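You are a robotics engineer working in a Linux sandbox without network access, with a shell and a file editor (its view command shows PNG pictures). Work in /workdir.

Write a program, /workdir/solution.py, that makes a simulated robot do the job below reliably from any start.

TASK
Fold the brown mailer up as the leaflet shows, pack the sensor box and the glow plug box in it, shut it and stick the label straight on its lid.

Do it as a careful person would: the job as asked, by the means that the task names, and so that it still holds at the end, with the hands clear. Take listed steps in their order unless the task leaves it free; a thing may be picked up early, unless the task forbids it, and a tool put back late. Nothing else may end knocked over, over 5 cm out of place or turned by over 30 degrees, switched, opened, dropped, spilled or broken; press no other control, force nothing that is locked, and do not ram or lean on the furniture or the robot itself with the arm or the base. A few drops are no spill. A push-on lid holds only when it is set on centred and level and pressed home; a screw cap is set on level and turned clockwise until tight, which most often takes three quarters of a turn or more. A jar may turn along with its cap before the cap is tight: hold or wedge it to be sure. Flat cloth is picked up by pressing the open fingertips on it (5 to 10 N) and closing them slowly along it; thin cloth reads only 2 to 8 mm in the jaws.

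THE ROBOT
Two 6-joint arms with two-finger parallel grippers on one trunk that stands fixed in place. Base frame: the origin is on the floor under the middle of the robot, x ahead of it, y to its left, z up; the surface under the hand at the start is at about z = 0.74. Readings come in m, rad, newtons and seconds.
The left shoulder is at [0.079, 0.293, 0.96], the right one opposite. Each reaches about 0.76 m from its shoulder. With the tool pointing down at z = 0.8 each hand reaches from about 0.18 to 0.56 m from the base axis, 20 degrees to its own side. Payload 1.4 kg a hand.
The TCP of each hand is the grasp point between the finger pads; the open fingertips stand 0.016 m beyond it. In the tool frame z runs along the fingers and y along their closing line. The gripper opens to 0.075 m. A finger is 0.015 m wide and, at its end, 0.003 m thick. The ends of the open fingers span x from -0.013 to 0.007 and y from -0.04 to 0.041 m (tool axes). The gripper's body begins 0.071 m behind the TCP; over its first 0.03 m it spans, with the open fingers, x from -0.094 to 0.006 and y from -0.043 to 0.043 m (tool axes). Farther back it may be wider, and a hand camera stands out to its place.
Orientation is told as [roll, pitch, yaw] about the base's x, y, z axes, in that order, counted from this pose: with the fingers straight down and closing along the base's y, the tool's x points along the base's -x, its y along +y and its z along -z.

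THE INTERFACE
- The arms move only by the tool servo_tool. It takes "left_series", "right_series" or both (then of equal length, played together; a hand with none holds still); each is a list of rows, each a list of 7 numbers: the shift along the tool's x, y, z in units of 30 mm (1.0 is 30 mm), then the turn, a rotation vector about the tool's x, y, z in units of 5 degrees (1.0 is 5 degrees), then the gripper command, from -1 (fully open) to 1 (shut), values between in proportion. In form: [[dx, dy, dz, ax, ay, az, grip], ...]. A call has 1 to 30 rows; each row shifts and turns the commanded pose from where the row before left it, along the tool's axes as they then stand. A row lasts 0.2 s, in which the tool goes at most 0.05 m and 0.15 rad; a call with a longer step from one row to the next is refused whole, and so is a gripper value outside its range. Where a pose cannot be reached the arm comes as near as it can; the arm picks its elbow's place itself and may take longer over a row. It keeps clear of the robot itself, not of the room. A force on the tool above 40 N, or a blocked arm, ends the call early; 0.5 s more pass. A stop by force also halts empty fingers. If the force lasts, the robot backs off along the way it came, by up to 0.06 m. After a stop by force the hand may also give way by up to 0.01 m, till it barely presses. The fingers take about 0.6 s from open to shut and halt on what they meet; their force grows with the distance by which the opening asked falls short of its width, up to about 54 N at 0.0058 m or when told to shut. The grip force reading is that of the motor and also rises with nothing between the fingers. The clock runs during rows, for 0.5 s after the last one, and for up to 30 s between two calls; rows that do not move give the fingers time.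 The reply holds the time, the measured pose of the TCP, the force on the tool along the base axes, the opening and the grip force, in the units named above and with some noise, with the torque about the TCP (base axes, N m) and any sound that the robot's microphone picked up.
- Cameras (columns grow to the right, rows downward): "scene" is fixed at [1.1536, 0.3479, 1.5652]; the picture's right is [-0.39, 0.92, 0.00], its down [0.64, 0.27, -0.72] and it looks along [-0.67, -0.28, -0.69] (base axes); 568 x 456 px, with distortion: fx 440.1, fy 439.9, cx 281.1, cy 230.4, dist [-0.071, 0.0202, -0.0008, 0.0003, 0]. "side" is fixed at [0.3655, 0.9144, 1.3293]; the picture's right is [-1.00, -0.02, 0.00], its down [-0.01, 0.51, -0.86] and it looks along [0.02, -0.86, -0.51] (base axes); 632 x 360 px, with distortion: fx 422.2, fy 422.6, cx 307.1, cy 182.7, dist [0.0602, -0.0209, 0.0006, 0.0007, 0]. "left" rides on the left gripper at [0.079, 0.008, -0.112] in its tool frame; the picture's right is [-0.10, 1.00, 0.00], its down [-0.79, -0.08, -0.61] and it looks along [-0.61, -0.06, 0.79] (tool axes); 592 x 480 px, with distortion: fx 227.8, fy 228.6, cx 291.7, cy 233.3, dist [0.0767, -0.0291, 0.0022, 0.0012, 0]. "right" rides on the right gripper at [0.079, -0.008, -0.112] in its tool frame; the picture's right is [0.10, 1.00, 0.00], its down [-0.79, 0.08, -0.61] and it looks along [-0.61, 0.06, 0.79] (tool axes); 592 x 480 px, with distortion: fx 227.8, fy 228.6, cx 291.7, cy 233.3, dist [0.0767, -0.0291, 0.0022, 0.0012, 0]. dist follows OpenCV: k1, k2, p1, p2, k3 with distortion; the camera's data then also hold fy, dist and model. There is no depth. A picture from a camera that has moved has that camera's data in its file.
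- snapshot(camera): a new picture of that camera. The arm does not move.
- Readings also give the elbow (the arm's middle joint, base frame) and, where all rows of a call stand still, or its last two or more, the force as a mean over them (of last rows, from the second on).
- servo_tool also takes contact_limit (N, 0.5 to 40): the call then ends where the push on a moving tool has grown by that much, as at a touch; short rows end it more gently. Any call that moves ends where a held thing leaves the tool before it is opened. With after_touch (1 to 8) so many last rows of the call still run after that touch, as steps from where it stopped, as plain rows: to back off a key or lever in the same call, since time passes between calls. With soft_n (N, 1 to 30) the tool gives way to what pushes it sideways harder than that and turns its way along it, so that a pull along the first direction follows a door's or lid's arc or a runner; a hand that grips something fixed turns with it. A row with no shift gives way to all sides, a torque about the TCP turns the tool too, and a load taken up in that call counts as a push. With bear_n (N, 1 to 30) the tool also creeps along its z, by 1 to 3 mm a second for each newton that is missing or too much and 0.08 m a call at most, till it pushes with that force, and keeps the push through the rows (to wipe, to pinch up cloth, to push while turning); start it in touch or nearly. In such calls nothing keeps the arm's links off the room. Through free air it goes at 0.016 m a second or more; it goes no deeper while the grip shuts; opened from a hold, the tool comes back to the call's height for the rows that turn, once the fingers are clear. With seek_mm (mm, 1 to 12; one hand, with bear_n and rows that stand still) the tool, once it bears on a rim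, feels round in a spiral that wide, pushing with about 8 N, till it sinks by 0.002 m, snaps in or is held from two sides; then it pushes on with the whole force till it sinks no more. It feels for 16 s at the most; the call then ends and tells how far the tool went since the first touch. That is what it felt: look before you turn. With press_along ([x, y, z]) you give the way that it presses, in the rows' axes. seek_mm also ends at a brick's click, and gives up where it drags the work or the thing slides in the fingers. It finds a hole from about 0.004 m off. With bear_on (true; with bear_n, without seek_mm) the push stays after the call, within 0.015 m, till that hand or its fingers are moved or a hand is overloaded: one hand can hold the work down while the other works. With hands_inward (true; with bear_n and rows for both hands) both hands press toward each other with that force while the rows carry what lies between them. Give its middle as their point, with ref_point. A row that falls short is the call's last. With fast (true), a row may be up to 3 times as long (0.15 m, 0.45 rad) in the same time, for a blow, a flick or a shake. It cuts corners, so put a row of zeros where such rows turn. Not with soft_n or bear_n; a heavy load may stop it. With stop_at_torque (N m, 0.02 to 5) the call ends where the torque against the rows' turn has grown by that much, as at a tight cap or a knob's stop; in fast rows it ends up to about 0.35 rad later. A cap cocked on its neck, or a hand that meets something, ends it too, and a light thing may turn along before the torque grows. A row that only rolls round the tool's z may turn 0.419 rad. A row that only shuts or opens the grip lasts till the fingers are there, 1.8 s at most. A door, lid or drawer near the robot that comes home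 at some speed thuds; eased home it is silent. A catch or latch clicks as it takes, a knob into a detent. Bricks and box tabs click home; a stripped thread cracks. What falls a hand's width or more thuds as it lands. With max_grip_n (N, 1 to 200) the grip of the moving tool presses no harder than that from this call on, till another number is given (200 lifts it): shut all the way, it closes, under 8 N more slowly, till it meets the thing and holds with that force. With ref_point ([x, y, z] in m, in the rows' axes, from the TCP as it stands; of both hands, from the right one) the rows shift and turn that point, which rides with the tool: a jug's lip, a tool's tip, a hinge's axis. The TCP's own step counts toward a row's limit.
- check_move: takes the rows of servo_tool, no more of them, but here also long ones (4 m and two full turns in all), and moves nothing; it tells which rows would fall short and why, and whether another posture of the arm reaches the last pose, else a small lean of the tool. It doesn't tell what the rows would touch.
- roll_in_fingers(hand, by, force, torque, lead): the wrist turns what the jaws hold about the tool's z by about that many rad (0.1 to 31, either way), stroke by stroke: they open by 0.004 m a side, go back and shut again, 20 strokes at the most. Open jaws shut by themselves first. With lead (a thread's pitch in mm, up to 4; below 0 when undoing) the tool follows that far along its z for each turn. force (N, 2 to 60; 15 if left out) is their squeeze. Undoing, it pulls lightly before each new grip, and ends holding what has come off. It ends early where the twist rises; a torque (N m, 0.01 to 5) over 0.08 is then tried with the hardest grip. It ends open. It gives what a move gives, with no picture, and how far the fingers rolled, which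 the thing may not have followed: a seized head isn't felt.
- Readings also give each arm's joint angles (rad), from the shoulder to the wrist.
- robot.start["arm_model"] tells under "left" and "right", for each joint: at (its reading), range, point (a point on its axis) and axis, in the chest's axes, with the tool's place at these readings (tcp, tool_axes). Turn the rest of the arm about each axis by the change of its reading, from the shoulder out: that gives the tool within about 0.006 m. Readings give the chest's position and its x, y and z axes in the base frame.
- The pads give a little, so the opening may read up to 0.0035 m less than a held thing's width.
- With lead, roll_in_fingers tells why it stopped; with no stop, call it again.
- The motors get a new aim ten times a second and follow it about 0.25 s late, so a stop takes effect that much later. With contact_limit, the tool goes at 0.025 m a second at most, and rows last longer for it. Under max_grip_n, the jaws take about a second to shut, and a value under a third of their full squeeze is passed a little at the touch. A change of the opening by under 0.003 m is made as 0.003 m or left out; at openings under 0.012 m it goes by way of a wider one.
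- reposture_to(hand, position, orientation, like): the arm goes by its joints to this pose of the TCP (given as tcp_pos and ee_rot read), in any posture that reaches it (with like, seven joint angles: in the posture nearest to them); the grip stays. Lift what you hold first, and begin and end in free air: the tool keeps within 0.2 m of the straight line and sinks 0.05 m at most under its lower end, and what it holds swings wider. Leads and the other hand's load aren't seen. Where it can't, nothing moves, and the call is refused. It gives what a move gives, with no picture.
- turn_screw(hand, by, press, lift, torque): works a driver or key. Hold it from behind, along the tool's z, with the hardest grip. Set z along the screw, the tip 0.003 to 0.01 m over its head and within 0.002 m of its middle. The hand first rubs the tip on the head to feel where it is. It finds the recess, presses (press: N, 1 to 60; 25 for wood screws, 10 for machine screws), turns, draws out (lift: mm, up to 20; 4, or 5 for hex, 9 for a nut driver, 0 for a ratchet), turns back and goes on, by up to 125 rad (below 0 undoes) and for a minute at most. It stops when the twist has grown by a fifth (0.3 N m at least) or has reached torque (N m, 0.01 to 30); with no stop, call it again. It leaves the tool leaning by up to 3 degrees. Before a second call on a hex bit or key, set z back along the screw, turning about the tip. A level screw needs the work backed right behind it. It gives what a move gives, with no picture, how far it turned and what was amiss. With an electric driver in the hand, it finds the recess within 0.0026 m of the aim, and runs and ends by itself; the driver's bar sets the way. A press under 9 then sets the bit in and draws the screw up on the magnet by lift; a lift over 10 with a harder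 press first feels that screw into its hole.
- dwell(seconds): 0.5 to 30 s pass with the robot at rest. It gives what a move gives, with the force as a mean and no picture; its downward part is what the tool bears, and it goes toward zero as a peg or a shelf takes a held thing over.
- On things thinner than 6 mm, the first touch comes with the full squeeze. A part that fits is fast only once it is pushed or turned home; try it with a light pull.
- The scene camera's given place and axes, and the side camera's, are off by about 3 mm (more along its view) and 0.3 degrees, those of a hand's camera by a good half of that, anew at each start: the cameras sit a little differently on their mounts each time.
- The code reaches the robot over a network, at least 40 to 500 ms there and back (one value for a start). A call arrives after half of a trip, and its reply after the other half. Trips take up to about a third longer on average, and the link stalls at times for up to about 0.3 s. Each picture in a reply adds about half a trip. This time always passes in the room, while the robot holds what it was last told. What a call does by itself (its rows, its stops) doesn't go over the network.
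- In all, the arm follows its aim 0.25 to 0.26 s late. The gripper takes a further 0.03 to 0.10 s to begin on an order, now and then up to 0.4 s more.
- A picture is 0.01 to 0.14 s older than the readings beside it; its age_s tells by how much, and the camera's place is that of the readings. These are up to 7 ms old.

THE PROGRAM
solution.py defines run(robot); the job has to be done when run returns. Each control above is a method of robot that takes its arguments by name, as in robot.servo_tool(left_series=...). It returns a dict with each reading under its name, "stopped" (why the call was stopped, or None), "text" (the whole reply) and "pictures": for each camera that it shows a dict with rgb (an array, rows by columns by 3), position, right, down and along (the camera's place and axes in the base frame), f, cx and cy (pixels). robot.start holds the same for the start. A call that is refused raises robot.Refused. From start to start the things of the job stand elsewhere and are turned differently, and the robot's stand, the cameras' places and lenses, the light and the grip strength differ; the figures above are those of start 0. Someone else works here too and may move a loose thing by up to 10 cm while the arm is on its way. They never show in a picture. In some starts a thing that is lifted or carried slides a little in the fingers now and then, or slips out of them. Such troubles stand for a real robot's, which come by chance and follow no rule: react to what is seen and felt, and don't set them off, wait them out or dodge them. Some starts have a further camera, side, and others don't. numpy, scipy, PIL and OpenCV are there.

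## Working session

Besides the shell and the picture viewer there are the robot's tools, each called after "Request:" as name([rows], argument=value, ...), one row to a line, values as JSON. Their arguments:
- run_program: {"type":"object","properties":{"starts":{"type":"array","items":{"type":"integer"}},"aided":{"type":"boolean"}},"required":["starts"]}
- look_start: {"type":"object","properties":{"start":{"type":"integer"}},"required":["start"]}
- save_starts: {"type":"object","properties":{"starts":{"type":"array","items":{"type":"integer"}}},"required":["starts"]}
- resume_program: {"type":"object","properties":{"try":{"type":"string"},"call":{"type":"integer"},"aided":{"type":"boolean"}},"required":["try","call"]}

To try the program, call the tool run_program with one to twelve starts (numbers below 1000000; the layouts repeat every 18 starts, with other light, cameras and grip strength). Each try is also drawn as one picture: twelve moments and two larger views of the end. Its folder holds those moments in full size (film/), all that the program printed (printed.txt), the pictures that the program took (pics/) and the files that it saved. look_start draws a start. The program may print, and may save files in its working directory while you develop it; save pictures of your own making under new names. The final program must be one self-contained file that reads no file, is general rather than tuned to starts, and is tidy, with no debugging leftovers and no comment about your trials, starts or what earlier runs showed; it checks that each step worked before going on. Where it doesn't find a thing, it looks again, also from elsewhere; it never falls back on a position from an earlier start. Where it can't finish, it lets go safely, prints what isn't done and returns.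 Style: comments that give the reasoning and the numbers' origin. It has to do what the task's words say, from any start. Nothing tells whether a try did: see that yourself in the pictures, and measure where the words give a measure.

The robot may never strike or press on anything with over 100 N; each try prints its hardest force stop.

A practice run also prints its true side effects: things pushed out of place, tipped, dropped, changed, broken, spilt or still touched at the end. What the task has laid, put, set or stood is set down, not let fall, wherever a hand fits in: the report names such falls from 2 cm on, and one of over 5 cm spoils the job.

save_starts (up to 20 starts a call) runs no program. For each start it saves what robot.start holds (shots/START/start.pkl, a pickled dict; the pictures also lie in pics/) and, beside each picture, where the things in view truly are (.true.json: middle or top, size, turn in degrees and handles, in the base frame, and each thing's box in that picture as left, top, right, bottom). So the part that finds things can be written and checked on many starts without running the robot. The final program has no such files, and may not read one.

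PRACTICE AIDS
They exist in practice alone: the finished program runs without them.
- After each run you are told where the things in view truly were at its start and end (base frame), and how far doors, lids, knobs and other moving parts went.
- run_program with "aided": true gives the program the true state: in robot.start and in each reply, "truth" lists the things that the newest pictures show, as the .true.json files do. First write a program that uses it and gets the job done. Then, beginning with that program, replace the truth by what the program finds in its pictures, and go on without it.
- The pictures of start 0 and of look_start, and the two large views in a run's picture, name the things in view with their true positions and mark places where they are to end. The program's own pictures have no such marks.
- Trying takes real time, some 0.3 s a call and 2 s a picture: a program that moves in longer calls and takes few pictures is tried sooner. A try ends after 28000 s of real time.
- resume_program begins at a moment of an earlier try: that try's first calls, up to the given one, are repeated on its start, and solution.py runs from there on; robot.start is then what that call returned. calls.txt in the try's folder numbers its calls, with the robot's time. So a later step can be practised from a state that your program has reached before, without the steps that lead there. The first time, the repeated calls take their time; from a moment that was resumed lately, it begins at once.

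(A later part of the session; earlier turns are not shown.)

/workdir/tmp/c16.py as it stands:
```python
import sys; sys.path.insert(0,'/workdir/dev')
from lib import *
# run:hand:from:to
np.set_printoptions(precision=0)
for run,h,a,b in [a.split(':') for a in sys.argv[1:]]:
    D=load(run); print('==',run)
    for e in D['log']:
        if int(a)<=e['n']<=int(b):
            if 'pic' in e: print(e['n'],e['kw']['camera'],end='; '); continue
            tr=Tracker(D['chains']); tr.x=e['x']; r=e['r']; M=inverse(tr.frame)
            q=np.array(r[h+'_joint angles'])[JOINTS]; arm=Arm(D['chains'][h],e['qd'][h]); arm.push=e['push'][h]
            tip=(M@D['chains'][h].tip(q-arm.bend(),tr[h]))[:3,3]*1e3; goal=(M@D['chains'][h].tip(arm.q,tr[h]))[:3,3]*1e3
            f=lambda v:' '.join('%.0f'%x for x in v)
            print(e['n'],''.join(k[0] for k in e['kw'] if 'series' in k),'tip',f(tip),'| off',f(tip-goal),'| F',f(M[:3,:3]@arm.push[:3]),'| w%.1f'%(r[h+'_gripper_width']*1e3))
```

Request:
resume_program(try="073_start140", call=222, aided=true)

```text
start 140: the program ran to its end; ended at 441 s after 35 calls; force stops 0; side effects: none; picture: runs/078_start140/film.png
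truly, at the start (base frame, m): brown mailer middle [0.279, 0.078, 0.741], turned -88.0 degrees; sensor box middle [0.359, 0.337, 0.75], turned -100.0 degrees; brown mailer inside top [0.283, 0.078, 0.743], turned -88.0 degrees; glow plug box middle [0.516, 0.302, 0.749], turned -65.0 degrees; label middle [0.427, -0.219, 0.815], turned -110.0 degrees; brown mailer left inner wall middle [0.271, 0.278, 0.741], turned to 0.0 degrees (shut 90.0, open 0.0); brown mailer left wall top middle [0.272, 0.241, 0.741], turned to 0.0 degrees (shut 90.0, open 0.0); brown mailer left back ear middle [0.36, 0.195, 0.741], turned to 0.0 degrees (shut 90.0, open 0.0); brown mailer left outer wall middle [0.274, 0.205, 0.741], turned to -0.0 degrees (shut 90.0, open 0.0); brown mailer right outer wall middle [0.283, -0.049, 0.741], turned to -0.0 degrees (shut 90.0, open 0.0); brown mailer left lid wing middle [0.448, 0.191, 0.741], turned to 0.0 degrees (shut 90.0, open 0.0); brown mailer right wall top middle [0.285, -0.086, 0.741], turned to 0.0 degrees (shut 90.0, open 0.0); brown mailer right inner wall middle [0.286, -0.122, 0.741], turned to 0.0 degrees (shut 90.0, open 0.0); brown mailer right front ear middle [0.197, -0.039, 0.741], turned to -0.0 degrees (shut 90.0, open 0.0); brown mailer left front ear middle [0.188, 0.188, 0.741], turned to -0.0 degrees (shut 90.0, open 0.0); brown mailer right back ear middle [0.369, -0.033, 0.741], turned to 0.0 degrees (shut 90.0, open 0.0)
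truly, at the end (base frame, m): brown mailer middle [0.45, 0.128, 0.741], turned -49.0 degrees; sensor box middle [0.394, 0.494, 0.75], turned -120.0 degrees; brown mailer inside top [0.453, 0.131, 0.743], turned -49.0 degrees; glow plug box middle [0.317, 0.506, 0.749], turned 90.0 degrees; label middle [0.427, -0.219, 0.815], turned -110.0 degrees; brown mailer left lid wing middle [0.442, 0.262, 0.858], turned to 0.1 degrees (shut 90.0, open 0.0); brown mailer left inner wall middle [0.319, 0.279, 0.742], turned to 0.0 degrees (shut 90.0, open 0.0); brown mailer left wall top middle [0.343, 0.252, 0.742], turned to 0.2 degrees (shut 90.0, open 0.0); brown mailer left back ear middle [0.425, 0.257, 0.772], turned to -9.3 degrees (shut 90.0, open 0.0); brown mailer left front ear middle [0.33, 0.174, 0.773], turned to -11.5 degrees (shut 90.0, open 0.0); brown mailer left outer wall middle [0.367, 0.224, 0.742], turned to 0.1 degrees (shut 90.0, open 0.0); brown mailer tuck flap middle [0.52, 0.189, 0.938], turned to 16.6 degrees (shut 90.0, open 0.0); label feeder middle [0.468, -0.233, 0.777], turned -110.0 degrees; brown mailer lid middle [0.512, 0.182, 0.858], turned to -0.3 degrees (shut 90.0, open 0.0); brown mailer back wall middle [0.497, 0.168, 0.774], turned to 76.6 degrees (shut 90.0, open 0.0); brown mailer front wall middle [0.408, 0.092, 0.775], turned to 86.8 degrees (shut 90.0, open 0.0)
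truly, parts that move: brown mailer left inner wall turns from 90 (shut) to 0 (open) degrees: 0 at the start, 0 to 0 on the way, 0 at the end; brown mailer left wall top turns from 90 (shut) to 0 (open) degrees: 0 at the start, 0 to 0.2 on the way, 0.2 at the end; brown mailer left back ear turns from 90 (shut) to 0 (open) degrees: 0 at the start, -9.3 to 0 on the way, -9.3 at the end; brown mailer left outer wall turns from 90 (shut) to 0 (open) degrees: -0 at the start, -0 to 0.1 on the way, 0.1 at the end; brown mailer right outer wall turns from 90 (shut) to 0 (open) degrees: -0 at the start, -0 to 0.2 on the way, 0.2 at the end; brown mailer left lid wing turns from 90 (shut) to 0 (open) degrees: 0 at the start, 0 to 0.1 on the way, 0.1 at the end; brown mailer right wall top turns from 90 (shut) to 0 (open) degrees: 0 at the start, -0.1 to 0 on the way, -0.1 at the end; brown mailer right inner wall turns from 90 (shut) to 0 (open) degrees: 0 at the start, 0 to 0.1 on the way, 0 at the end
finished 257 441.3
```

```bash
cd /workdir && cut -c1-200 runs/078_start140/full.txt; python3 tmp/c52.py 78;  python3 tmp/c16.py 078_start140:right:239:251 | cut -c1-100
```

```text
  == raising the front wall
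[249 t=424] peak  r off[-3.3 -3.7 2.8] F[-1.6 8.8 -6.3] w9.9/0.0 | (447,125,-50) front=15 back=77 tuck=17 LBE=-9 RBE=-9
[255 t=430] look 0.94 (451,127,-49) front=87 LFE=-11 LBE=-6 LW=3 RFE=-13 
finished 257 441.3
== ckpt end call 257 t=441
078 140 (447,123,-51) -1 -2 -4 -7 -2 -5 -5 1 7 -3 -4 -6 2 2 1 | F -0.1 0.9 3.2 3.1 1.5 -0.8 -2.7 -1.2 [ 0.5  7.8 13.7]
== 078_start140
239 r tip 29 -83 39 | off -0 -2 -5 | F -2 10 -3 | w0.0
240 r tip 30 -69 43 | off 0 -1 -5 | F -2 10 -2 | w0.0
241 r tip 32 -54 49 | off 2 3 -0 | F -1 9 -2 | w0.0
242 r tip 31 -43 54 | off 1 4 6 | F -1 6 -2 | w0.0
243 r tip 28 -38 45 | off -1 -2 -3 | F -1 6 -3 | w0.0
244 r tip 29 -29 39 | off -1 -2 -3 | F -1 5 -3 | w0.0
245 r tip 27 -23 32 | off -3 -5 -4 | F -0 4 -4 | w0.0
246 r tip 27 -15 30 | off -3 -4 5 | F -1 6 -6 | w0.0
247 r tip 27 -15 29 | off -3 -4 4 | F -1 8 -7 | w0.0
248 r tip 27 -15 28 | off -3 -4 3 | F -2 9 -6 | w0.0
249  tip 27 -14 28 | off -3 -3 3 | F -2 9 -6 | w0.0
250 r tip 34 -96 61 | off 0 -3 -1 | F 0 0 0 | w0.0
251 l tip 34 -96 61 | off 0 -3 -1 | F 0 0 0 | w0.0
```

```bash
cd /workdir && ls && wc -l src/*.py && ls runs | tail -20 && cat dev/x10.py && cat dev/build.py
```

```text
bak
dev
old
pics
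runs
shots
solution.py
src
start0
tmp
    94 src/10_base.py
   101 src/20_kin.py
    63 src/25_shape.py
   139 src/30_mailer.py
   182 src/40_vision.py
   234 src/45_track.py
   129 src/47_things.py
   277 src/50_rig.py
   202 src/60_aims.py
   307 src/70_watch.py
   427 src/75_handle.py
   477 src/80_job.py
    15 src/90_run.py
  2647 total
070_start119
070_start122
071_start119
073_start114
073_start119
073_start128
073_start129
073_start130
073_start132
073_start133
073_start135
073_start136
073_start138
073_start140
073_start141
074_start129
075_start129
076_start140
077_start140
078_start140
def experiment(g):
    stages=g.stages()
    try:
        if RESUME:
            while not g.pending(stages[:1]): del stages[0]
        else: g.survey(); say('cal',*g.fits,text(g.tracker['mailer']),g.wrong(),'easel',place_of(inverse(g.things['easel'][0]))*[1e3,1e3,57.3]); g.fits=[]
        if STAGES: del stages[STAGES:]
        g.work(stages)
    except Failed as e: shout('FAILED',e,[s.what for s in g.pending(stages)][:1])
    g.withdraw(); g.park_both(); shout('finished',SPY.n,SPY.last['time_s'])
import sys,glob,pickle,base64,zlib,re,os
# build.py exp.py [run call]...   |  build.py final
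src=''.join(open(f).read() for f in sorted(glob.glob('/workdir/src/*.py')))
def state(run,ck):
    D=pickle.load(open(f'/workdir/runs/{run}/log.pkl','rb'))
    if ck in D['ckpt']: return D['ckpt'][ck]
    G={}; exec(src,G); np=G['np']; n=int(ck); st=max((s for s in D['ckpt'].values() if s['n']<=n),key=lambda s:s['n'])
    for e in D['log']:
        if not st['n']<e['n']<=n: continue
        if e['name']=='snapshot': st['cov']=e['cov']; st['truth'].update({t['name']:t for t in e['truth'] or []})
        elif 'time_s' in e['r']: st['reading']=e['r']
        st['x']=e['x']
        for h,a in st['arms'].items():
            if h+'_series' in e['kw']: a['width']=(1-e['kw'][h+'_series'][-1][6])/2*0.075
            arm=G['Arm'](G['Chain'](D['model'][h],np.array(D['chest'])),e['qd'][h]); arm.push=e['push'][h]
            a.update(q=e['qd'][h],lead=e['lead'][h],push=e['push'][h],aim=arm.chain.tip(arm.wound(arm.knot)+e['lead'][h]))
    st['n']=n; return st
if sys.argv[1]!='final':
    open('/workdir/solution.py','w').write('def run(robot): print("BUILD FAILED")\n')
    sts=[state(*p) for p in zip(sys.argv[2::2],sys.argv[3::2])]; print('resume',[s['n'] for s in sts])
    res=base64.b64encode(zlib.compress(pickle.dumps(sts))).decode() if sts else ''
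    src+=open('/workdir/dev/harness.py').read()+open(sys.argv[1]).read()+f'\nNOSIDE={[float(pickle.load(open(f"/workdir/shots/{s}/start.pkl","rb"))["pictures"]["scene"]["position"][0]) for s in os.environ.get("NOSIDE","").split()]}\nSTAGES={os.environ.get("STAGES",0)}\nRESUME={res!r}\n'
else:
    src=re.sub(r' *self\.trace\(.*\n','',src).replace('    def trace(self, *a, **k):\n        pass\n\n','')
compile(src,'solution.py','exec')
open('/workdir/solution.py','w').write(src)
```

```bash
cd /workdir && cat src/80_job.py
```

```text
# ------------------------------------------------------------------ the job

LATCHED = {"outer": 90, "top": 82, "inner": 97, "front ear": 90, "back ear": 90}    # a finished side wall's creases
SHUT = ("lid", "tuck", "left wing", "right wing")                                   # all square once the lid is shut
FRONT_BERTH = -0.0265              # y of the first box once it has been pushed forward


class Step:
    """A part of the job: its words, how it is done and checked, the hardest poses that it asks
    of the hands (in the mailer's frame), and the hand and wall that hold the mailer meanwhile.
    A step that only eases later ones may be passed over when it will not succeed."""

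    def __init__(self, what, act, done, clamp=None, eases=False, **aims):
        self.what, self.act, self.done, self.clamp, self.eases = what, act, done, clamp, eases
        self.tries = 5
        self.needs = [(hand, aim) for hand in aims for aim in aims[hand]]
        if clamp:
            self.needs += [(clamp[0], backed(clamp_aim(*clamp), 0.055)), (clamp[0], clamp_aim(*clamp).pushing(-HOLD_N * Z))]


class Job(Handler):
    def __init__(self, robot):
        super().__init__(robot)
        self.latched = set()    # the finished side walls
        self.laid = set()       # the boxes that have been set down in the mailer, not fallen into it
        self.closed = False     # whether the lid has been seen shut
        self.label_held = None  # the right hand's swing and flip while it holds the label
        self.pressed = False    # whether the label has been pressed on
        self.label = None       # x, y, yaw of the label on the lid, in the mailer's frame

    # -------------------------------------------------------------- front and back wall

    def stroke(self, hand, flap):
        """Lifts a flat flap's edge off the table."""
        self.pin(hand, stroke_aim(hand, flap, -2), 18, 0.04 * Z)
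        # The jaws shut no farther than the flap is long, or the hind finger would slide onto it.
        length = EDGES[flap][2]
        self.grip(hand, (length - 0.5) / 1000, max_grip_n=200)
        # The last mm take up the pads' give: gently, unless the table's friction alone takes 8 N.
        self.grip(hand, (length - 4) / 1000, max_grip_n=13 if self.reading[hand + "_finger_force"] < 8 else 200)
        # The first degrees go slowly, so that the unloaded fingertip slides up to the edge before it rises.
        self.move(hand, self.placed([stroke_aim(hand, flap, a, length - 4, 19) for a in (-1.5, -1, -0.5, 0.5, 4, 10, 20, 30, 40)]), 0.1)
        self.trace("stroked", 90)
        self.move(hand, self.placed([stroke_aim(hand, flap, 40, 75, 10)]), max_grip_n=200)
        self.move(hand, self.placed([stroke_aim(hand, flap, a).moved(z * Z) for a, z in ((40, 0.008), (20, 0.04))]), 0.1)
        self.tracker.expect(f"{hand} {flap}" if flap == "inner" else flap, 12)

    def expect_wall(self, wall, angle):
        """The ears are dragged back a little as they leave the table."""
        self.tracker.expect(wall, angle)
        for side in SIDE:
            self.tracker.expect(f"{side} {wall} ear", -9, 4)

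    def raise_back(self):
        self.pin("right", BACK_PIN, 16)
        self.go("left", back_aim(*BACK_START).moved(0.05 * Z))
        self.arrive("left", back_aim(*BACK_START))
        self.drive("left", self.placed([back_aim(*p) for p in BACK]), limit=10)
        self.drive("left", [], limit=15)    # the last 3 degrees, which it needs to stay near upright, go stiffly
        self.robot.dwell(seconds=28)
        self.trace("peak", 120)
        out = [back_aim(a, 0, 50, 108, -70, lean, 70) for a, lean in ((140, 32), (115, 38), (95, 46), (78, 50))]
        self.ease("left", out + [backed(out[-1], 0.04)])
        self.let_go("right", mm(0, -40, 40))
        self.expect_wall("back", 82)
        self.tracker.expect("lid", -2, 4)

    def raise_front(self):
        self.park("right")
        self.pin("left", FRONT_PIN, way=mm(0, -35, 30))
        first = front_aim(0, 80).moved(0.005 * Z)
        self.go("right", first.moved(0.05 * Z))
        self.arrive("right", first)
        rest = self.angle("front")
        way = [(min(rest - 6, 20), 60), (25, 57), (45, 53), (62, 50), (78, 48), (92, 48), (115, 49), (140, 50), (156, 49)]
        self.drive("right", self.placed([front_aim(*p, rest) for p in way]), limit=11, astray=0.024)
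        self.robot.dwell(seconds=28)
        self.trace("peak", 80)
        self.ease("right", [front_aim(a, 46) for a in (140, 115, 95, 78)] + [backed(front_aim(78, 46), 0.03)])
        self.let_go("left", mm(0, -25, 30), mm(0, -50, 85))
        self.expect_wall("front", 87)

    # -------------------------------------------------------------- side walls

    def fold_ear(self, side, wall):
        lean, now = self.angle(wall), self.angle(f"{side} {wall} ear")
        first = ear_aim(side, wall, now, lean, 18, 26)
        self.go(side, backed(first, 0.04))
        self.arrive(side, first)
        # Beyond 90 degrees the push bends the wall outward, so the finger slides down the ear meanwhile.
        way = [ear_aim(side, wall, a, min(90, lean + 6 * (a > 0)), 4, np.interp(a, [70, 130], [26, 12]))
               for a in (now, 10, 50, 75, 100, 125, 146) if a >= now]
        self.drive(side, self.placed(way), limit=8)
        self.trace("ear", 100)
        self.robot.dwell(seconds=8)
        out = [ear_aim(side, wall, a, lean, 4, 14) for a in (120, 95, 68)]
        self.ease(side, out + [backed(out[-1], 0.04)])
        self.tracker.expect(f"{side} {wall} ear", 86)

    def right_back_wall(self, side):
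        """Pushes the back wall upright by the lid: under 85 degrees, its ear props up the side wall's top."""
        lid = self.angle("lid")
        first, last = lid_aim(side, self.angle("back"), lid, 17), lid_aim(side, 86, lid, 20)
        self.go(side, backed(first, 0.09))
        self.arrive(side, first)
        self.drive(side, self.placed([lid_aim(side, 98, lid + 7, 67)]), limit=4, tries=1)
        self.trace("righted", 0)
        self.move(side, self.placed([last, backed(last, 0.09)]), 0.1)
        self.tracker.expect("back", 86, 4)

    def roll_wall(self, side):
        sprung = self.angle(f"{side} outer") > 30
        if not self.latched:
            self.right_back_wall(side)
        first, *way = [roll_aim(side, *p) for p in (ROLL_AGAIN if sprung else ROLL_UP) + ROLL_DOWN]
        self.go(side, first.moved(0.04 * Z))
        self.arrive(side, first)
        self.clicks = 0
        self.drive(side, self.placed(way), tries=0)
        self.trace("rolled", 0)
        self.seat_tabs(side)
        self.move(side, self.placed([side_grasp(side, 26, 32)]))
        self.release(side, 0.032, 0.075)
        stands = self.wall_stands(side)
        # Tabs that have only caught in their slots let go again later, so they are pressed home from above.
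        for y in (15, -15, 0):
            if stands and self.clicks < 2:
                self.pin(side, top_aim(side, y), 22, 0.03 * Z)
                self.trace("topped", 0)
                self.let_go(side, 0.03 * Z)
                stands = self.wall_stands(side)
        if stands and self.clicks >= 2:
            self.latched.add(side)
            for part, angle in LATCHED.items():
                self.tracker.lock(f"{side} {part}", angle)
            for wall in ("front", "back"):      # held upright by their ears
                self.tracker.lock(wall, 89)

    def wall_stands(self, side):
        """Looks at a side wall that has just been let go: with its tabs out, it springs open."""
        for part in ("outer", "top", "inner"):
            self.tracker.expect(f"{side} {part}", LATCHED[part], 12 if part == "outer" and self.clicks < 2 else 4)
        self.look()
        if self.angle(f"{side} outer") < 30:    # the finger has passed over the flap
            self.tracker.expect(f"{side} top", 0, 2)
            self.tracker.expect(f"{side} inner", 6)
        return self.angle(f"{side} outer") > 80

    def seat_tabs(self, side):
        """Pinches the wall, which slides its tabs along the floor to their slots, and works downward
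        until both click. Rocking lets the outer pad slip, so that the inner one can draw them in."""
        for width in (0.0085, 0.0095, 0.009):
            self.move(side, self.placed([side_grasp(side, 36, 22)]), 0.06)
            self.grip(side, width)
            self.trace(f"pinched {self.reading[side + '_finger_force']}", 0)
            for z, lean in ((34, 44), (32, 22), (28, 40)):
                if self.clicks < 2:
                    self.move(side, self.placed([side_grasp(side, z, lean=lean).pushing(-16 * Z)]), 0.06)
                    self.trace(f"rocked {self.reading[side + '_finger_force']}", 0)
            if self.clicks >= 2:
                break

    # -------------------------------------------------------------- packing

    def pack(self, name):
        down = berth_aim(name, lean=self.take(name))
        # Where there is room, the box stays low over the table as far as the lid and then goes round its wing.
        for step in (mm(-215, 140, 18), mm(-215, 40, 112), mm(-160, 0, 112)):
            aim = down.moved(step - down.at[1, 3] * Y)
            box = apply(self.tracker.frame @ aim.at, self.arms["left"].load[:, :3])
            if self.room_here([("left", aim)]) > 0.4 and clearance((box, 0.02), self.obstacles()) > 0 and clearance((box, 0.035), TRUNK) > 0:
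                with suppress(Blocked):
                    self.bear(aim.within(self.tracker.frame))
        self.bear(self.placed([down.moved(0.085 * Z)])[0])
        self.confirm("left")
        self.lower(self.placed([backed(down, 0.068)])[0])
        self.set_in(name, down)

    def set_in(self, name, down):
        self.put_down(self.placed([down])[0], 0.008, 0.085)
        self.laid.add(name)

    def berthed(self, name):
        """Whether a box has been set down square, its ends 4 mm inside where the wings come down."""
        x, _, yaw = self.packed[name]
        return name in self.laid and abs(x) + BOXES[name][0] / 2 < 0.068 and abs(yaw) < rad(8)

    def repack(self, name):
        """Takes up a box that has fallen into the mailer or lies awry in it, and sets it down in its berth."""
        aside = min(0, BERTHS[name][0] - self.packed[name][0]) * X
        grasp = berth_aim(name, self.packed[name], width=BOXES[name][1] + 0.012).moved(aside)
        down = berth_aim(name).moved(aside)
        walls = panel_blocks(self.tracker["mailer"], ("front", "back", "left inner", "right inner"))
        if self.comfort("left", self.placed([grasp])[0].at[None], grasp.width, walls, 0.003)[0] < -1:
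            raise Failed("the fingers have no room beside it")
        self.go("left", backed(grasp, 0.085))
        for aim in (backed(grasp, 0.025), grasp):
            self.arrive("left", aim)
        self.grip("left", 0, max_grip_n=GENTLE_N)
        del self.packed[name]
        self.trace("retaken")
        self.move("left", self.placed([backed(Aim(grasp.at), 0.012), backed(down, 0.012)]), 0.06)
        self.set_in(name, down)

    def push_forward(self):
        """Spreads the jaws between the first box and the back wall, which leaves 10 mm for the tuck.

        A plain push would slide the light mailer along. A second push adds what the first fell short by."""
        short = self.packed.pop("glow plug box")[1] - FRONT_BERTH
        way = 0.036 + short * (short < 0.007)
        self.go("left", backed(spread_aim(0), 0.085))
        self.arrive("left", spread_aim(0))
        self.move("left", self.placed([spread_aim(part) for part in np.linspace(0.2, 1, 7) * way]), 0.05)
        self.drive("left", [], limit=3, tolerance=0.0015)
        end = Aim(spread_aim(way).at, 0.03)
        self.move("left", self.placed([end, backed(end, 0.085)]), 0.1)

    # -------------------------------------------------------------- the lid

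    def bend_tuck(self):
        def turning(lid, tuck, rest):
            return Aim(tuck_grasp("right", lid, tuck).at, torque=0.23 * rad(tuck - rest) * X)

        self.pinch("right", tuck_grasp("right", self.angle("lid"), self.angle("tuck"), 36), 0.075, 0.055)
        self.move("right", self.placed([turning(-14, 50, 24), turning(-22, 80, 40), turning(-28, 108, 55)]), 0.08)
        self.trace("bent", 90, 10)
        self.move("right", self.placed([turning(-20, 80, 55), turning(-14, 55, 55)]), 0.08)
        self.release("right", 0.04, 0.075)
        self.tracker.expect("lid", -4, 4)
        self.tracker.expect("tuck", 50)

    def fold_wing(self, side):
        lid, now = self.angle("lid"), rad(self.angle(f"{side} wing"))
        first = wing_aim(side, lid, WING_X + 46 * np.cos(now), 46 * np.sin(now) - 20, 56)
        self.go(side, backed(first, 0.035))
        self.arrive(side, first)
        self.drive(side, self.placed([wing_aim(side, lid, *p) for p in WING]), limit=8)
        self.move(side, self.placed([wing_aim(side, lid, 46, 20, 21.5)]), 0.05)
        self.trace("wing", 60)
        self.robot.dwell(seconds=8)
        self.move(side, self.placed([wing_aim(side, lid, *p) for p in ((52, 40, 50), (80, 42, 56), (115, 36, 56))]), 0.1)
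        self.tracker.expect(f"{side} wing", 96)

    def push_tuck(self, lid, tuck, *jaws, limit):
        """One short push on the tuck, and a look at it; returns the angle that the lid has come to."""
        self.drive("right", self.placed([tuck_aim(lid, tuck, *jaws)]), limit=limit, tries=1)
        self.tracker.loosen(0.0015, 1)
        self.tracker.expect("lid", lid, 8)
        self.tracker.expect("tuck", tuck, 8)
        if self.tracker.follow(self.views()) <= POOR_FIT:
            raise Moved("the mailer slips away")
        tip = inverse(self.tracker.frames[NAMES.index("tuck")]) @ self.tip("right")
        along = tip[1, 3] + abs(tip[1, 1]) * self.width("right") / 2
        self.trace(f"tuck {lid:.0f}/{tuck:.0f} seen {self.angle('lid'):.0f}/{self.angle('tuck'):.0f} r {along * 1000 - TUCK_Y:.0f}", 0)
        if not TUCK_Y + 10 < along * 1000 < TUCK_END + 2:
            raise Failed("the finger slides off the tuck")
        return self.angle("lid")

    def tuck_in(self):
        lid, now = self.angle("lid"), self.angle("tuck")
        first = tuck_aim(lid, now, off=16)
        self.go("right", first.moved(0.03 * Z))
        self.arrive("right", first)
        # Both creases give under the one finger, so it has to go along with the lid as that is seen to lean.
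        for tuck in np.arange(98, now, -7)[::-1]:
            lid = self.push_tuck(lid + np.interp(tuck, [70, 90], [3, 0]), tuck, limit=4)
        for least, *rest in TUCK_IN[:2]:
            lid = self.push_tuck(max(least, lid + 2), *rest, limit=7)
        if self.angle("tuck") < 103:
            raise Failed("the tuck does not bend far enough to pass inside the front wall")
        self.drive("right", self.placed([tuck_aim(*p) for p in TUCK_IN[2:]]), limit=8)
        self.trace("pinch", 90, 3)

    def shut(self):
        again = self.angle("lid") > 66 and self.angle("tuck") > 78
        if again:
            self.go("right", LID_DOWN[0].moved(0.03 * Z))
        else:
            self.pin("left", rim_aim("left"), 20, mm(-25, 0, 35))
            self.tuck_in()
        self.move("right", self.placed(LID_DOWN), 0.05)
        home = self.behind("right")[2] > -0.002     # the finger reads 6 mm low on a shut lid, 10 mm high on one that is held up
        self.trace("shut", 90, 3)
        self.robot.dwell(seconds=28)
        self.let_go("right", 0.05 * Z)
        if not again:
            self.let_go("left", mm(-25, 0, 35))
        for crease in SHUT:
            self.tracker.expect(crease, 90, 12 if crease == "lid" else 4)
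        self.look()
        # Seen along the front wall, a shut lid may read 7 degrees open; then a second pressing has to do.
        self.closed = home and self.angle("lid") > (79 if again else 85) and self.angle("tuck") > 78
        if self.closed:
            for crease in SHUT:
                self.tracker.lock(crease, 90)

    # -------------------------------------------------------------- the label

    def label_way(self):
        """The swing and flip with which the right hand can best both take the label and lay it."""
        feeder = inverse(self.things["feeder"][0])

        def score(way):
            taking = feeder @ np.array([backed(label_aim(-28, 4, 35, *way), 0.035).at, label_aim(-16, 80, 35, *way).at])
            here = self.room_here([("right", aim) for aim in sum(label_path(*way), [])])
            there = self.comfort("right", taking, 0.03, panel_blocks(self.tracker["mailer"])).min()
            return min(1, there) + 0.4 * max(here, 0) - np.interp(abs(way[0]), [0, 30, 40], [0, 0.1, 0.45])

        return max(product((0, 15, -15, 30, -30, 40, -40), (1, -1)), key=score)

    def take_label(self):
        """Peels the label off the feeder by its overhanging end, once there is room to lay it."""
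        self.park("left")
        way = self.label_way()
        self.settle([("right", aim) for aim in sum(label_path(*way), [])] + [("left", LABEL_PINS[0])])
        grasp = label_aim(-28, 4, 35, *way, 30)
        feeder = inverse(self.things["feeder"][0])
        before = backed(grasp, 0.035).within(feeder)
        self.reach("right", before)
        self.find_label()
        if gap(feeder, inverse(self.things["feeder"][0]))[0] > 0.015:
            raise Moved("the label keeps moving")
        self.come_back("right", before)
        feeder = inverse(self.things["feeder"][0])
        for aim in (backed(grasp, 0.02), grasp):
            self.move("right", [aim.within(feeder)])
            self.trim("right")
        self.grip("right", 0)
        self.move("right", [label_aim(y, z, 35, *way).within(feeder) for y, z in ((-26, 14), (-20, 30), (-16, 50), (-16, 80))], 0.04)
        self.label_held = way
        self.trace("label taken", 0)

    def lay_label(self):
        if self.label is not None:
            raise Failed("it has stuck askew and cannot be taken off again")
        if not self.label_held:
            self.take_label()
        down, out = label_path(*self.label_held)
        self.reach("right", self.placed(down)[0])
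        self.glance("right")
        self.arrive("right", down[0])
        self.move("right", self.placed(down[1:]), 0.04)
        self.label_held = None
        # The glue holds on to the lower finger, so the other hand pins the label while that is drawn out.
        self.pin("left", self.roomiest("left", LABEL_PINS), 8, mm(-15, 0, 35))
        self.move("right", self.placed(out), 0.03)
        self.let_go("left", mm(-15, 0, 35))
        self.trace("label laid", 0)
        self.press_label()

    def press_label(self):
        """Presses the label on from end to end, with the hand that has more room."""
        ways = {hand: [label_press(hand, y) for y in (27, 0, -27)] for hand in ("right", "left")}
        hand = max(ways, key=lambda hand: min(0.7, self.room_here([(hand, aim) for aim in ways[hand]])))
        self.settle([(hand, aim) for aim in ways[hand]])
        self.park(OTHER[hand])
        self.go(hand, ways[hand][0].moved(0.03 * Z))
        for aim in self.placed(ways[hand]):
            self.press(hand, aim, 10)
            self.let_go(hand)
        self.let_go(hand, 0.05 * Z)
        self.pressed = True

    def review(self):
        """Once the lid is shut, it is searched for the label as well."""
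        super().review()
        for hand in ("right", "left") if self.closed and not self.label_held else ():
            self.peer(hand, apply(self.tracker.frame, LABEL_SEAT[:3, 3]), range(90, 271, 30), (60, 78), 0.22)
            self.label = self.spot_on_mailer("label", self.look(), LABEL_SEAT[2, 3], ())
            self.trace(f"label on lid {None if self.label is None else self.label * [1e3, 1e3, 57.3]}")
            if self.label is not None or not self.pressed:
                break

    def is_labelled(self):
        return self.label is not None and abs(self.label[2]) < rad(8)

    # -------------------------------------------------------------- the order of work

    def stages(self):
        """The leaflet's steps, in groups within which a step may be undone by a later one."""
        def over(crease, angle, carrier=None):
            """A fold is past mending, and so counts as done, once the panel that follows it is well on its way."""
            return lambda: self.angle(crease) > angle or carrier is not None and self.angle(carrier) > 50

        def edge(hand, flap):
            crease, carrier = {"front": ("front", None), "tuck": ("tuck", "back"), "inner": (f"{hand} inner", f"{hand} outer")}[flap]
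            return Step(f"lifting the {crease} flap's edge", partial(self.stroke, hand, flap), over(crease, 9, carrier), eases=True,
                        **{hand: [stroke_aim(hand, flap, tilt, 75, 20) for tilt in (0, 20, 40)]})

        def side_wall(side, clamp):
            steps = [edge(side, "inner")]
            for wall in ("front", "back"):
                first = ear_aim(side, wall, -13, 85, 18, 26)
                aims = [backed(first, 0.04), first, ear_aim(side, wall, 146, 88), backed(ear_aim(side, wall, 68, 88), 0.04)]
                steps.append(Step(f"folding the {side} {wall} ear", partial(self.fold_ear, side, wall),
                                  over(f"{side} {wall} ear", 62, f"{side} outer"), clamp, **{side: aims}))
            aims = [roll_aim(side, *p) for p in (ROLL_UP + ROLL_DOWN)[::2]] + [backed(side_grasp(side, 18), 0.085)]
            return steps + [Step(f"rolling the {side} wall", partial(self.roll_wall, side), lambda: side in self.latched, clamp, **{side: aims})]

        def box(name):
            aims = [berth_aim(name), berth_aim(name).moved(0.085 * Z)]
            return [Step(f"packing the {name}", partial(self.pack, name), lambda: name in self.packed, left=aims),
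                    Step(f"setting the {name} straight", partial(self.repack, name), partial(self.berthed, name), eases=True, left=aims)]

        def wing(side):
            return Step(f"folding the {side} wing", partial(self.fold_wing, side), over(f"{side} wing", 82, "lid"), (OTHER[side], "front"),
                        **{side: [backed(wing_aim(side, -6, 128, -20, 56), 0.035), *(wing_aim(side, -6, *p) for p in WING[1::2])]})

        clearing = [Step(f"moving the {name} out of the way", partial(self.set_aside, name), partial(self.aside, name), eases=True)
                    for name in BOXES]
        folding = [
            [edge("left", "front")],
            [edge("left", "tuck"),
             Step("raising the back wall", self.raise_back, over("back", 70), right=[BACK_PIN.pushing(-HOLD_N * Z)],
                  left=[back_aim(*p) for p in [BACK_START] + BACK[1::2]])],
            [edge("left", "front"),
             Step("raising the front wall", self.raise_front, over("front", 72), left=[FRONT_PIN.pushing(-HOLD_N * Z)],
                  right=[front_aim(*p) for p in ((0, 80), (45, 52), (90, 37), (120, 41), (156, 46))])],
            [edge("right", "inner")],
            side_wall("left", ("right", "front")),
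            side_wall("right", ("left", "side")),
        ]
        return [clearing + stage for stage in folding] + [
            [*box("glow plug box"),
             Step("making room for the second box", self.push_forward, lambda: self.packed["glow plug box"][1] < FRONT_BERTH + 0.003,
                  eases=True, left=[spread_aim(0), backed(spread_aim(0.036), 0.085)])],
            box("sensor box"),
            [Step("bending the tuck", self.bend_tuck, over("tuck", 36, "lid"), ("left", "front"),
                  right=[backed(tuck_grasp("right", -14, 20, 36), 0.075), tuck_grasp("right", -28, 108)]),
             wing("right"), wing("left"),
             Step("shutting the lid", self.shut, lambda: self.closed, left=[rim_aim("left").pushing(-20 * Z)],
                  right=[tuck_aim(-3, 48, off=16).moved(0.03 * Z), *(tuck_aim(*p) for p in TUCK_IN), LID_DOWN[1]])],
            [Step("laying the label straight on the lid", self.lay_label, self.is_labelled),
             Step("pressing the label on", self.press_label, lambda: self.pressed)],
        ]

    def attempt(self, step, later):
        self.trace("== " + step.what)
        if step.needs:
            self.settle(step.needs, *later[:4])
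        if step.clamp:
            self.clamp(*step.clamp)
        else:
            self.unclamp()
            for hand in set(HANDS) - {hand for hand, _ in step.needs} if step.needs else ():
                self.park(hand)
        step.act()

    @staticmethod
    def pending(stages):
        """The steps from the first undone one on."""
        return list(dropwhile(lambda step: step.eases and step.tries <= 0 or step.done(), sum(stages, [])))

    def work(self, stages):
        """Does the first step that the pictures show undone until a stage is complete; takes finished stages off the list."""
        while stages:
            if not self.pending(stages[:1]):
                del stages[0]
                continue
            step, *later = self.pending(stages)
            if step.tries <= 0:
                raise Failed(f"{step.what} did not succeed")
            try:
                self.attempt(step, [other.needs for other in later if other.needs])
                step.tries -= 1
                self.awkward = []
            except (Failed, self.robot.Refused) as trouble:
                print(f"{step.what}: {trouble}")
                step.tries -= 0.5 if isinstance(trouble, Moved) else 1
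                self.withdraw()
                if isinstance(trouble, Blocked):
                    self.awkward.append(self.tracker["mailer"][:3].copy())
                    self.park_both()
                self.tracker.loosen(0.005, 7)
            self.review()
```

```bash
cd /workdir && cat src/90_run.py && cat dev/harness.py | cut -c1-260 && cat tmp/g.sh
```

```text
def run(robot):
    job = Job(robot)
    stages = job.stages()
    try:
        job.survey()
        job.work(stages)
    except (Failed, robot.Refused) as trouble:
        print(f"Stopping: {trouble}.")
        print("Not done: " + "; ".join(step.what for step in job.pending(stages) if not step.eases) + ".")
    finally:
        with suppress(robot.Refused):
            job.withdraw()
            job.park_both()

# ================= DEV HARNESS =================
import pickle, base64, traceback, zlib
np.set_printoptions(precision=1,suppress=True,linewidth=200)
class Spy:
    def __init__(s,robot):
        s.r=robot; s.start=robot.start; s.n=0; s.log=[]; s.truth={}; s.seen={}; s.last=robot.start; s.rig=None; s.tag=''
        s.note(robot.start)
    def note(s,r):
        for t in r.get('truth') or []: s.truth[t['name']]=t; s.seen[t['name']]=s.n
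    def __getattr__(s,name):
        f=getattr(s.r,name)
        if name=='Refused': return f
        def call(**kw):
            s.n+=1
            r=f(**kw)
            e=dict(n=s.n,name=name,kw=kw,tag=s.tag,r={k:v for k,v in r.items() if k not in('pictures','text','truth')})
            if name=='snapshot':
                c=kw['camera']; p=dict(r['pictures'][c]); p['rgb']=cv2.imencode('.png',np.asarray(p['rgb']))[1].tobytes(); e['pic']=p; e['truth']=r.get('truth'); s.note(r)
                e['q']={h:np.array(s.last[h+'_joint angles'])[JOINTS] for h in HANDS}; e['w']={h:s.last[h+'_gripper_width'] for h in HANDS}
            elif 'time_s' in r:
                s.last=r
                x=[f'{k}: {v}' for k,v in r.items() if k not in s.start and 'allow' not in k and 'mean force' not in k and 'stops so far' not in k and not k.startswith('stopped in') and k not in('truth','pictures','text')]
                if r['stopped'] or x: print(f'   [{s.n}] !!',r['stopped'] or '',*x)
                if STRICT and (r['stopped'] and 'force' in r['stopped'] or any('out of reach' in k for k in r)): s.log.append(e); raise RuntimeError('short')
            if s.rig is not None:
                e['x']=s.rig.tracker.x.copy(); e['qd']={h:s.rig.arms[h].q.copy() for h in HANDS}; e['lead']={h:s.rig.arms[h].lead.copy() for h in HANDS}; e['push']={h:s.rig.arms[h].push.copy() for h in HANDS}
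                if name=='snapshot': e['cov']=s.rig.tracker.cov.astype('f8').copy()
            s.log.append(e)
            return r
        return call
SPY=None; CKPT={}; STRICT=False
import builtins
OUT=open('full.txt','w')
def print(*a): builtins.print(*a,file=OUT,flush=True)
def shout(*a): print(*a); builtins.print(*a)
def say(*a): print(f'[{SPY.n} t={SPY.last["time_s"]:.0f}]',*a)
def dump_state(g):
    d={k:v for k,v in g.__dict__.items() if k not in('robot','chains','arms','tracker','reading','fixed_cameras','film','show','taken_at') and not callable(v)}
    return dict(n=SPY.n,x=g.tracker.x.copy(),cov=g.tracker.cov.copy(),locked=set(g.tracker.locked),arms={h:{k:(v.copy() if hasattr(v,'copy') else v) for k,v in a.__dict__.items() if k!='chain'} for h,a in g.arms.items()},
                model=SPY.model,chest=SPY.chest,cams=g.fixed_cameras,extra=pickle.loads(pickle.dumps(d)),reading={k:v for k,v in SPY.last.items() if k not in('pictures','truth')},truth=dict(SPY.truth))
def ckpt(g,name,quiet=False):
    CKPT[name]=dump_state(g)
    if not quiet: print(f'== ckpt {name} call {SPY.n} t={SPY.last["time_s"]:.0f}')
TRUE={n:'brown mailer '+{'front':'front wall','back':'back wall','tuck':'tuck flap'}.get(n,n).replace('outer','outer wall').replace('inner','inner wall').replace('top','wall top').replace('wing','lid wing') for n in CREASES}
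def short(n): return ''.join(w[0] for w in n.split()).upper() if ' ' in n else n
def true_state():
    m=SPY.truth['brown mailer']; return np.r_[m['centre'][:2],rad(m['yaw']),[rad(SPY.truth.get(TRUE[n],{}).get('now',0)) for n in CREASES]]
LAST=np.zeros(3+len(CREASES))
def text(x,diff=False):
    keep=np.abs(x-LAST)>0.05 if diff else np.abs(x)>0.035
    t=(f'({x[0]*1000:.0f},{x[1]*1000:.0f},{deg(x[2]):.0f}) ' if not diff or np.abs((x-LAST)[:3]*[1,1,0.1]).max()>0.003 else '')
    if diff:
        LAST[3:][keep[3:]]=x[3:][keep[3:]]
        if t: LAST[:3]=x[:3]
    return t+' '.join(f'{short(n)}={deg(a):.0f}' for n,a,k in zip(CREASES,x[3:],keep[3:]) if k)
def true_text():
    m=SPY.truth.get('brown mailer')
    return text(true_state(),True)+(f" TILT {m['tilt']} z {m['centre'][2]}" if m['tilt'] else '') if m else ''
def peek(g,*cams,tag=''):
    old=SPY.tag; SPY.tag=tag or old
    for c in cams or ('scene',): SPY.snapshot(camera=c)
    SPY.tag=old; say(tag,'|',true_text())
def where(g,h,tag=''):
    M=inverse(g.tracker.frame); a=apply(M,g.tip(h)[:3,3])*1000; b=apply(M,g.goal(h)[:3,3])*1000
    say(tag,h,'at',a,'off',a-b,'F',M[:3,:3]@g.force(h),'w %.1f'%(g.width(h)*1000))
def run(robot):
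    global SPY
    SPY=Spy(robot)
    st=min(pickle.loads(zlib.decompress(base64.b64decode(RESUME))),key=lambda s:abs(s['reading']['time_s']-robot.start['time_s'])+100*np.abs(np.subtract(s['reading']['left_tcp_pos'],robot.start['left_tcp_pos'])).sum()) if RESUME else None
    if st:
        SPY.start=dict(st['reading']); SPY.start.update(arm_model=st['model'],pictures={c:None for c in st['cams']}); SPY.start['chest position']=st['chest']; SPY.n=st['n']; SPY.last=SPY.start; SPY.truth=st['truth']
    SPY.model=SPY.start['arm_model']; SPY.chest=SPY.start['chest position']
    g=make(SPY); SPY.rig=g
    if st:
        g.tracker.x=st['x']; g.tracker.cov=st['cov']; g.tracker.locked=st['locked']; g.__dict__.update(st['extra'])
        for h in HANDS: g.arms[h].__dict__.update(st['arms'][h])
    try: experiment(g)
    except Exception: shout(traceback.format_exc(limit=-3))
    ckpt(g,'end')
    pickle.dump(dict(log=SPY.log,ckpt=CKPT,model=SPY.model,chest=SPY.chest,start=None if st else robot.start),open('log.pkl','wb'))
class Aided(Job):
    """the real job, with the truth (if any) printed beside what it found"""
    film=()
    def wrong(s):
        if 'brown mailer' not in SPY.truth: return ''
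        tr=s.tracker; x=true_state(); d=tr['mailer']-x; d[2]=wrap(d[2]); m=SPY.truth['brown mailer']
        t=' PLACE(%.0f,%.0f,%.1f)'%(d[0]*1e3,d[1]*1e3,deg(d[2])) if np.linalg.norm(d[:2])>0.007 or abs(d[2])>rad(1.8) else ''
        return t+''.join(f' !{short(c)}={tr.angle(c):.0f}({deg(a):.0f})' for c,a,b in zip(CREASES,x[3:],d[3:]) if abs(b)>rad(6) and c not in tr.locked and SPY.n-SPY.seen.get(TRUE[c],0)<5)+(f" TILT {m['tilt']}" if m['tilt'] else '')
    def look(s):
        old=SPY.tag; SPY.tag='look'; v=super().look(); SPY.tag=old; say('look',*s.fits,text(s.tracker['mailer'],True),s.wrong()); s.fits=[]; return v
    def glance(s,h):
        old=SPY.tag; SPY.tag='glance'; n=SPY.n; super().glance(h); SPY.tag=old
        if SPY.n>n+1 or 'PLACE' in s.wrong(): say('glance',h,SPY.n-n,text(s.tracker['mailer'],True),s.wrong())
    def peer(s,h,target,*a):
        ok=super().peer(h,target,*a); say('PEER',h,target*1000,ok); return ok
    def find_box(s,n,views=None):
        SPY.tag='box'; super().find_box(n,views); t=SPY.truth.get(n); F=s.tracker.frame@shifted(frame_at(s.packed[n]),-TABLE*Z) if n in s.packed else inverse(s.things[n][0]); p=s.packed.get(n,place_of(F))
        say(n[:4],'in'*(n in s.packed),'(%.0f,%.0f,%.0f)'%(*p[:2]*1e3,deg(p[2])),'err (%.0f,%.0f,%.0f)'%(*(F[:2,3]-t['centre'][:2])*1e3,wrap(deg(place_of(F)[2])-t['yaw'],180)) if t else '')
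    def find_label(s,views=None):
        SPY.tag='label'; super().find_label(views); t=SPY.truth.get('label'); p=place_of(inverse(s.things['feeder'][0]))
        say('label (%.0f,%.0f,%.0f)'%(*p[:2]*1e3,deg(p[2])),'err (%.0f,%.0f,%.0f)'%(*(p[:2]-t['centre'][:2])*1e3,wrap(deg(p[2])-t['yaw'],360)) if t else '')
    fits=[]
    show=None
    def trace(s,label,az=None,el=None):
        if label.startswith('label on'): return shout(label)
        if label.startswith(('==','to ','table')): return print(' ',label)
        if label.startswith(('look ','cal ')): s.fits=s.fits+[label.split(' ',1)[1].replace(' floor','')]; return
        if s.show is not None and not label.startswith(s.show): return
        M=s.tracker.frame[:3,:3].T; t=''
        for h in HANDS:
            if 0.01<np.abs(s.arms[h].push[:3]).max() and abs(s.arms[h].push[2]+HOLD_N)>0.01: t+=f" {h[0]} off{-M@s.behind(h)*1000} F{M@s.arms[h].push[:3]} "
        t+=' w%.1f/%.1f'%(s.width('left')*1000,s.width('right')*1000)
        if az is not None:
            old=SPY.tag; SPY.tag=label
            for c in s.film: SPY.snapshot(camera=c)
            SPY.tag=old; t+=' | '+true_text()
        say(label,t.replace('[ ','[').replace('  ',' '))
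    def attempt(s,step,later): ckpt(s,str(SPY.n),True); super().attempt(step,later)
def make(robot):
    P=robot.start['pictures']
    if not RESUME and any(abs(P['scene']['position'][0]-x)<1e-4 for x in NOSIDE): P.pop('side',None); shout('NO SIDE')
    return (Aided if AIDED else Job)(robot)
AIDED=True
# only what is unusual
cd /workdir; for r in "$@"; do sh tmp/f.sh $r 9999 | sed -E 's/ PLACE\(-?1?[0-9],-?1?[0-9],-?[01]\.[0-9]\)//g; s/ \[[0-9]+\] glance (left|right) 1 ?(front=[0-9]+ )?/ /g; s/ [LR](T=82|I=97)//g; s/ +/ /g' ; done
```

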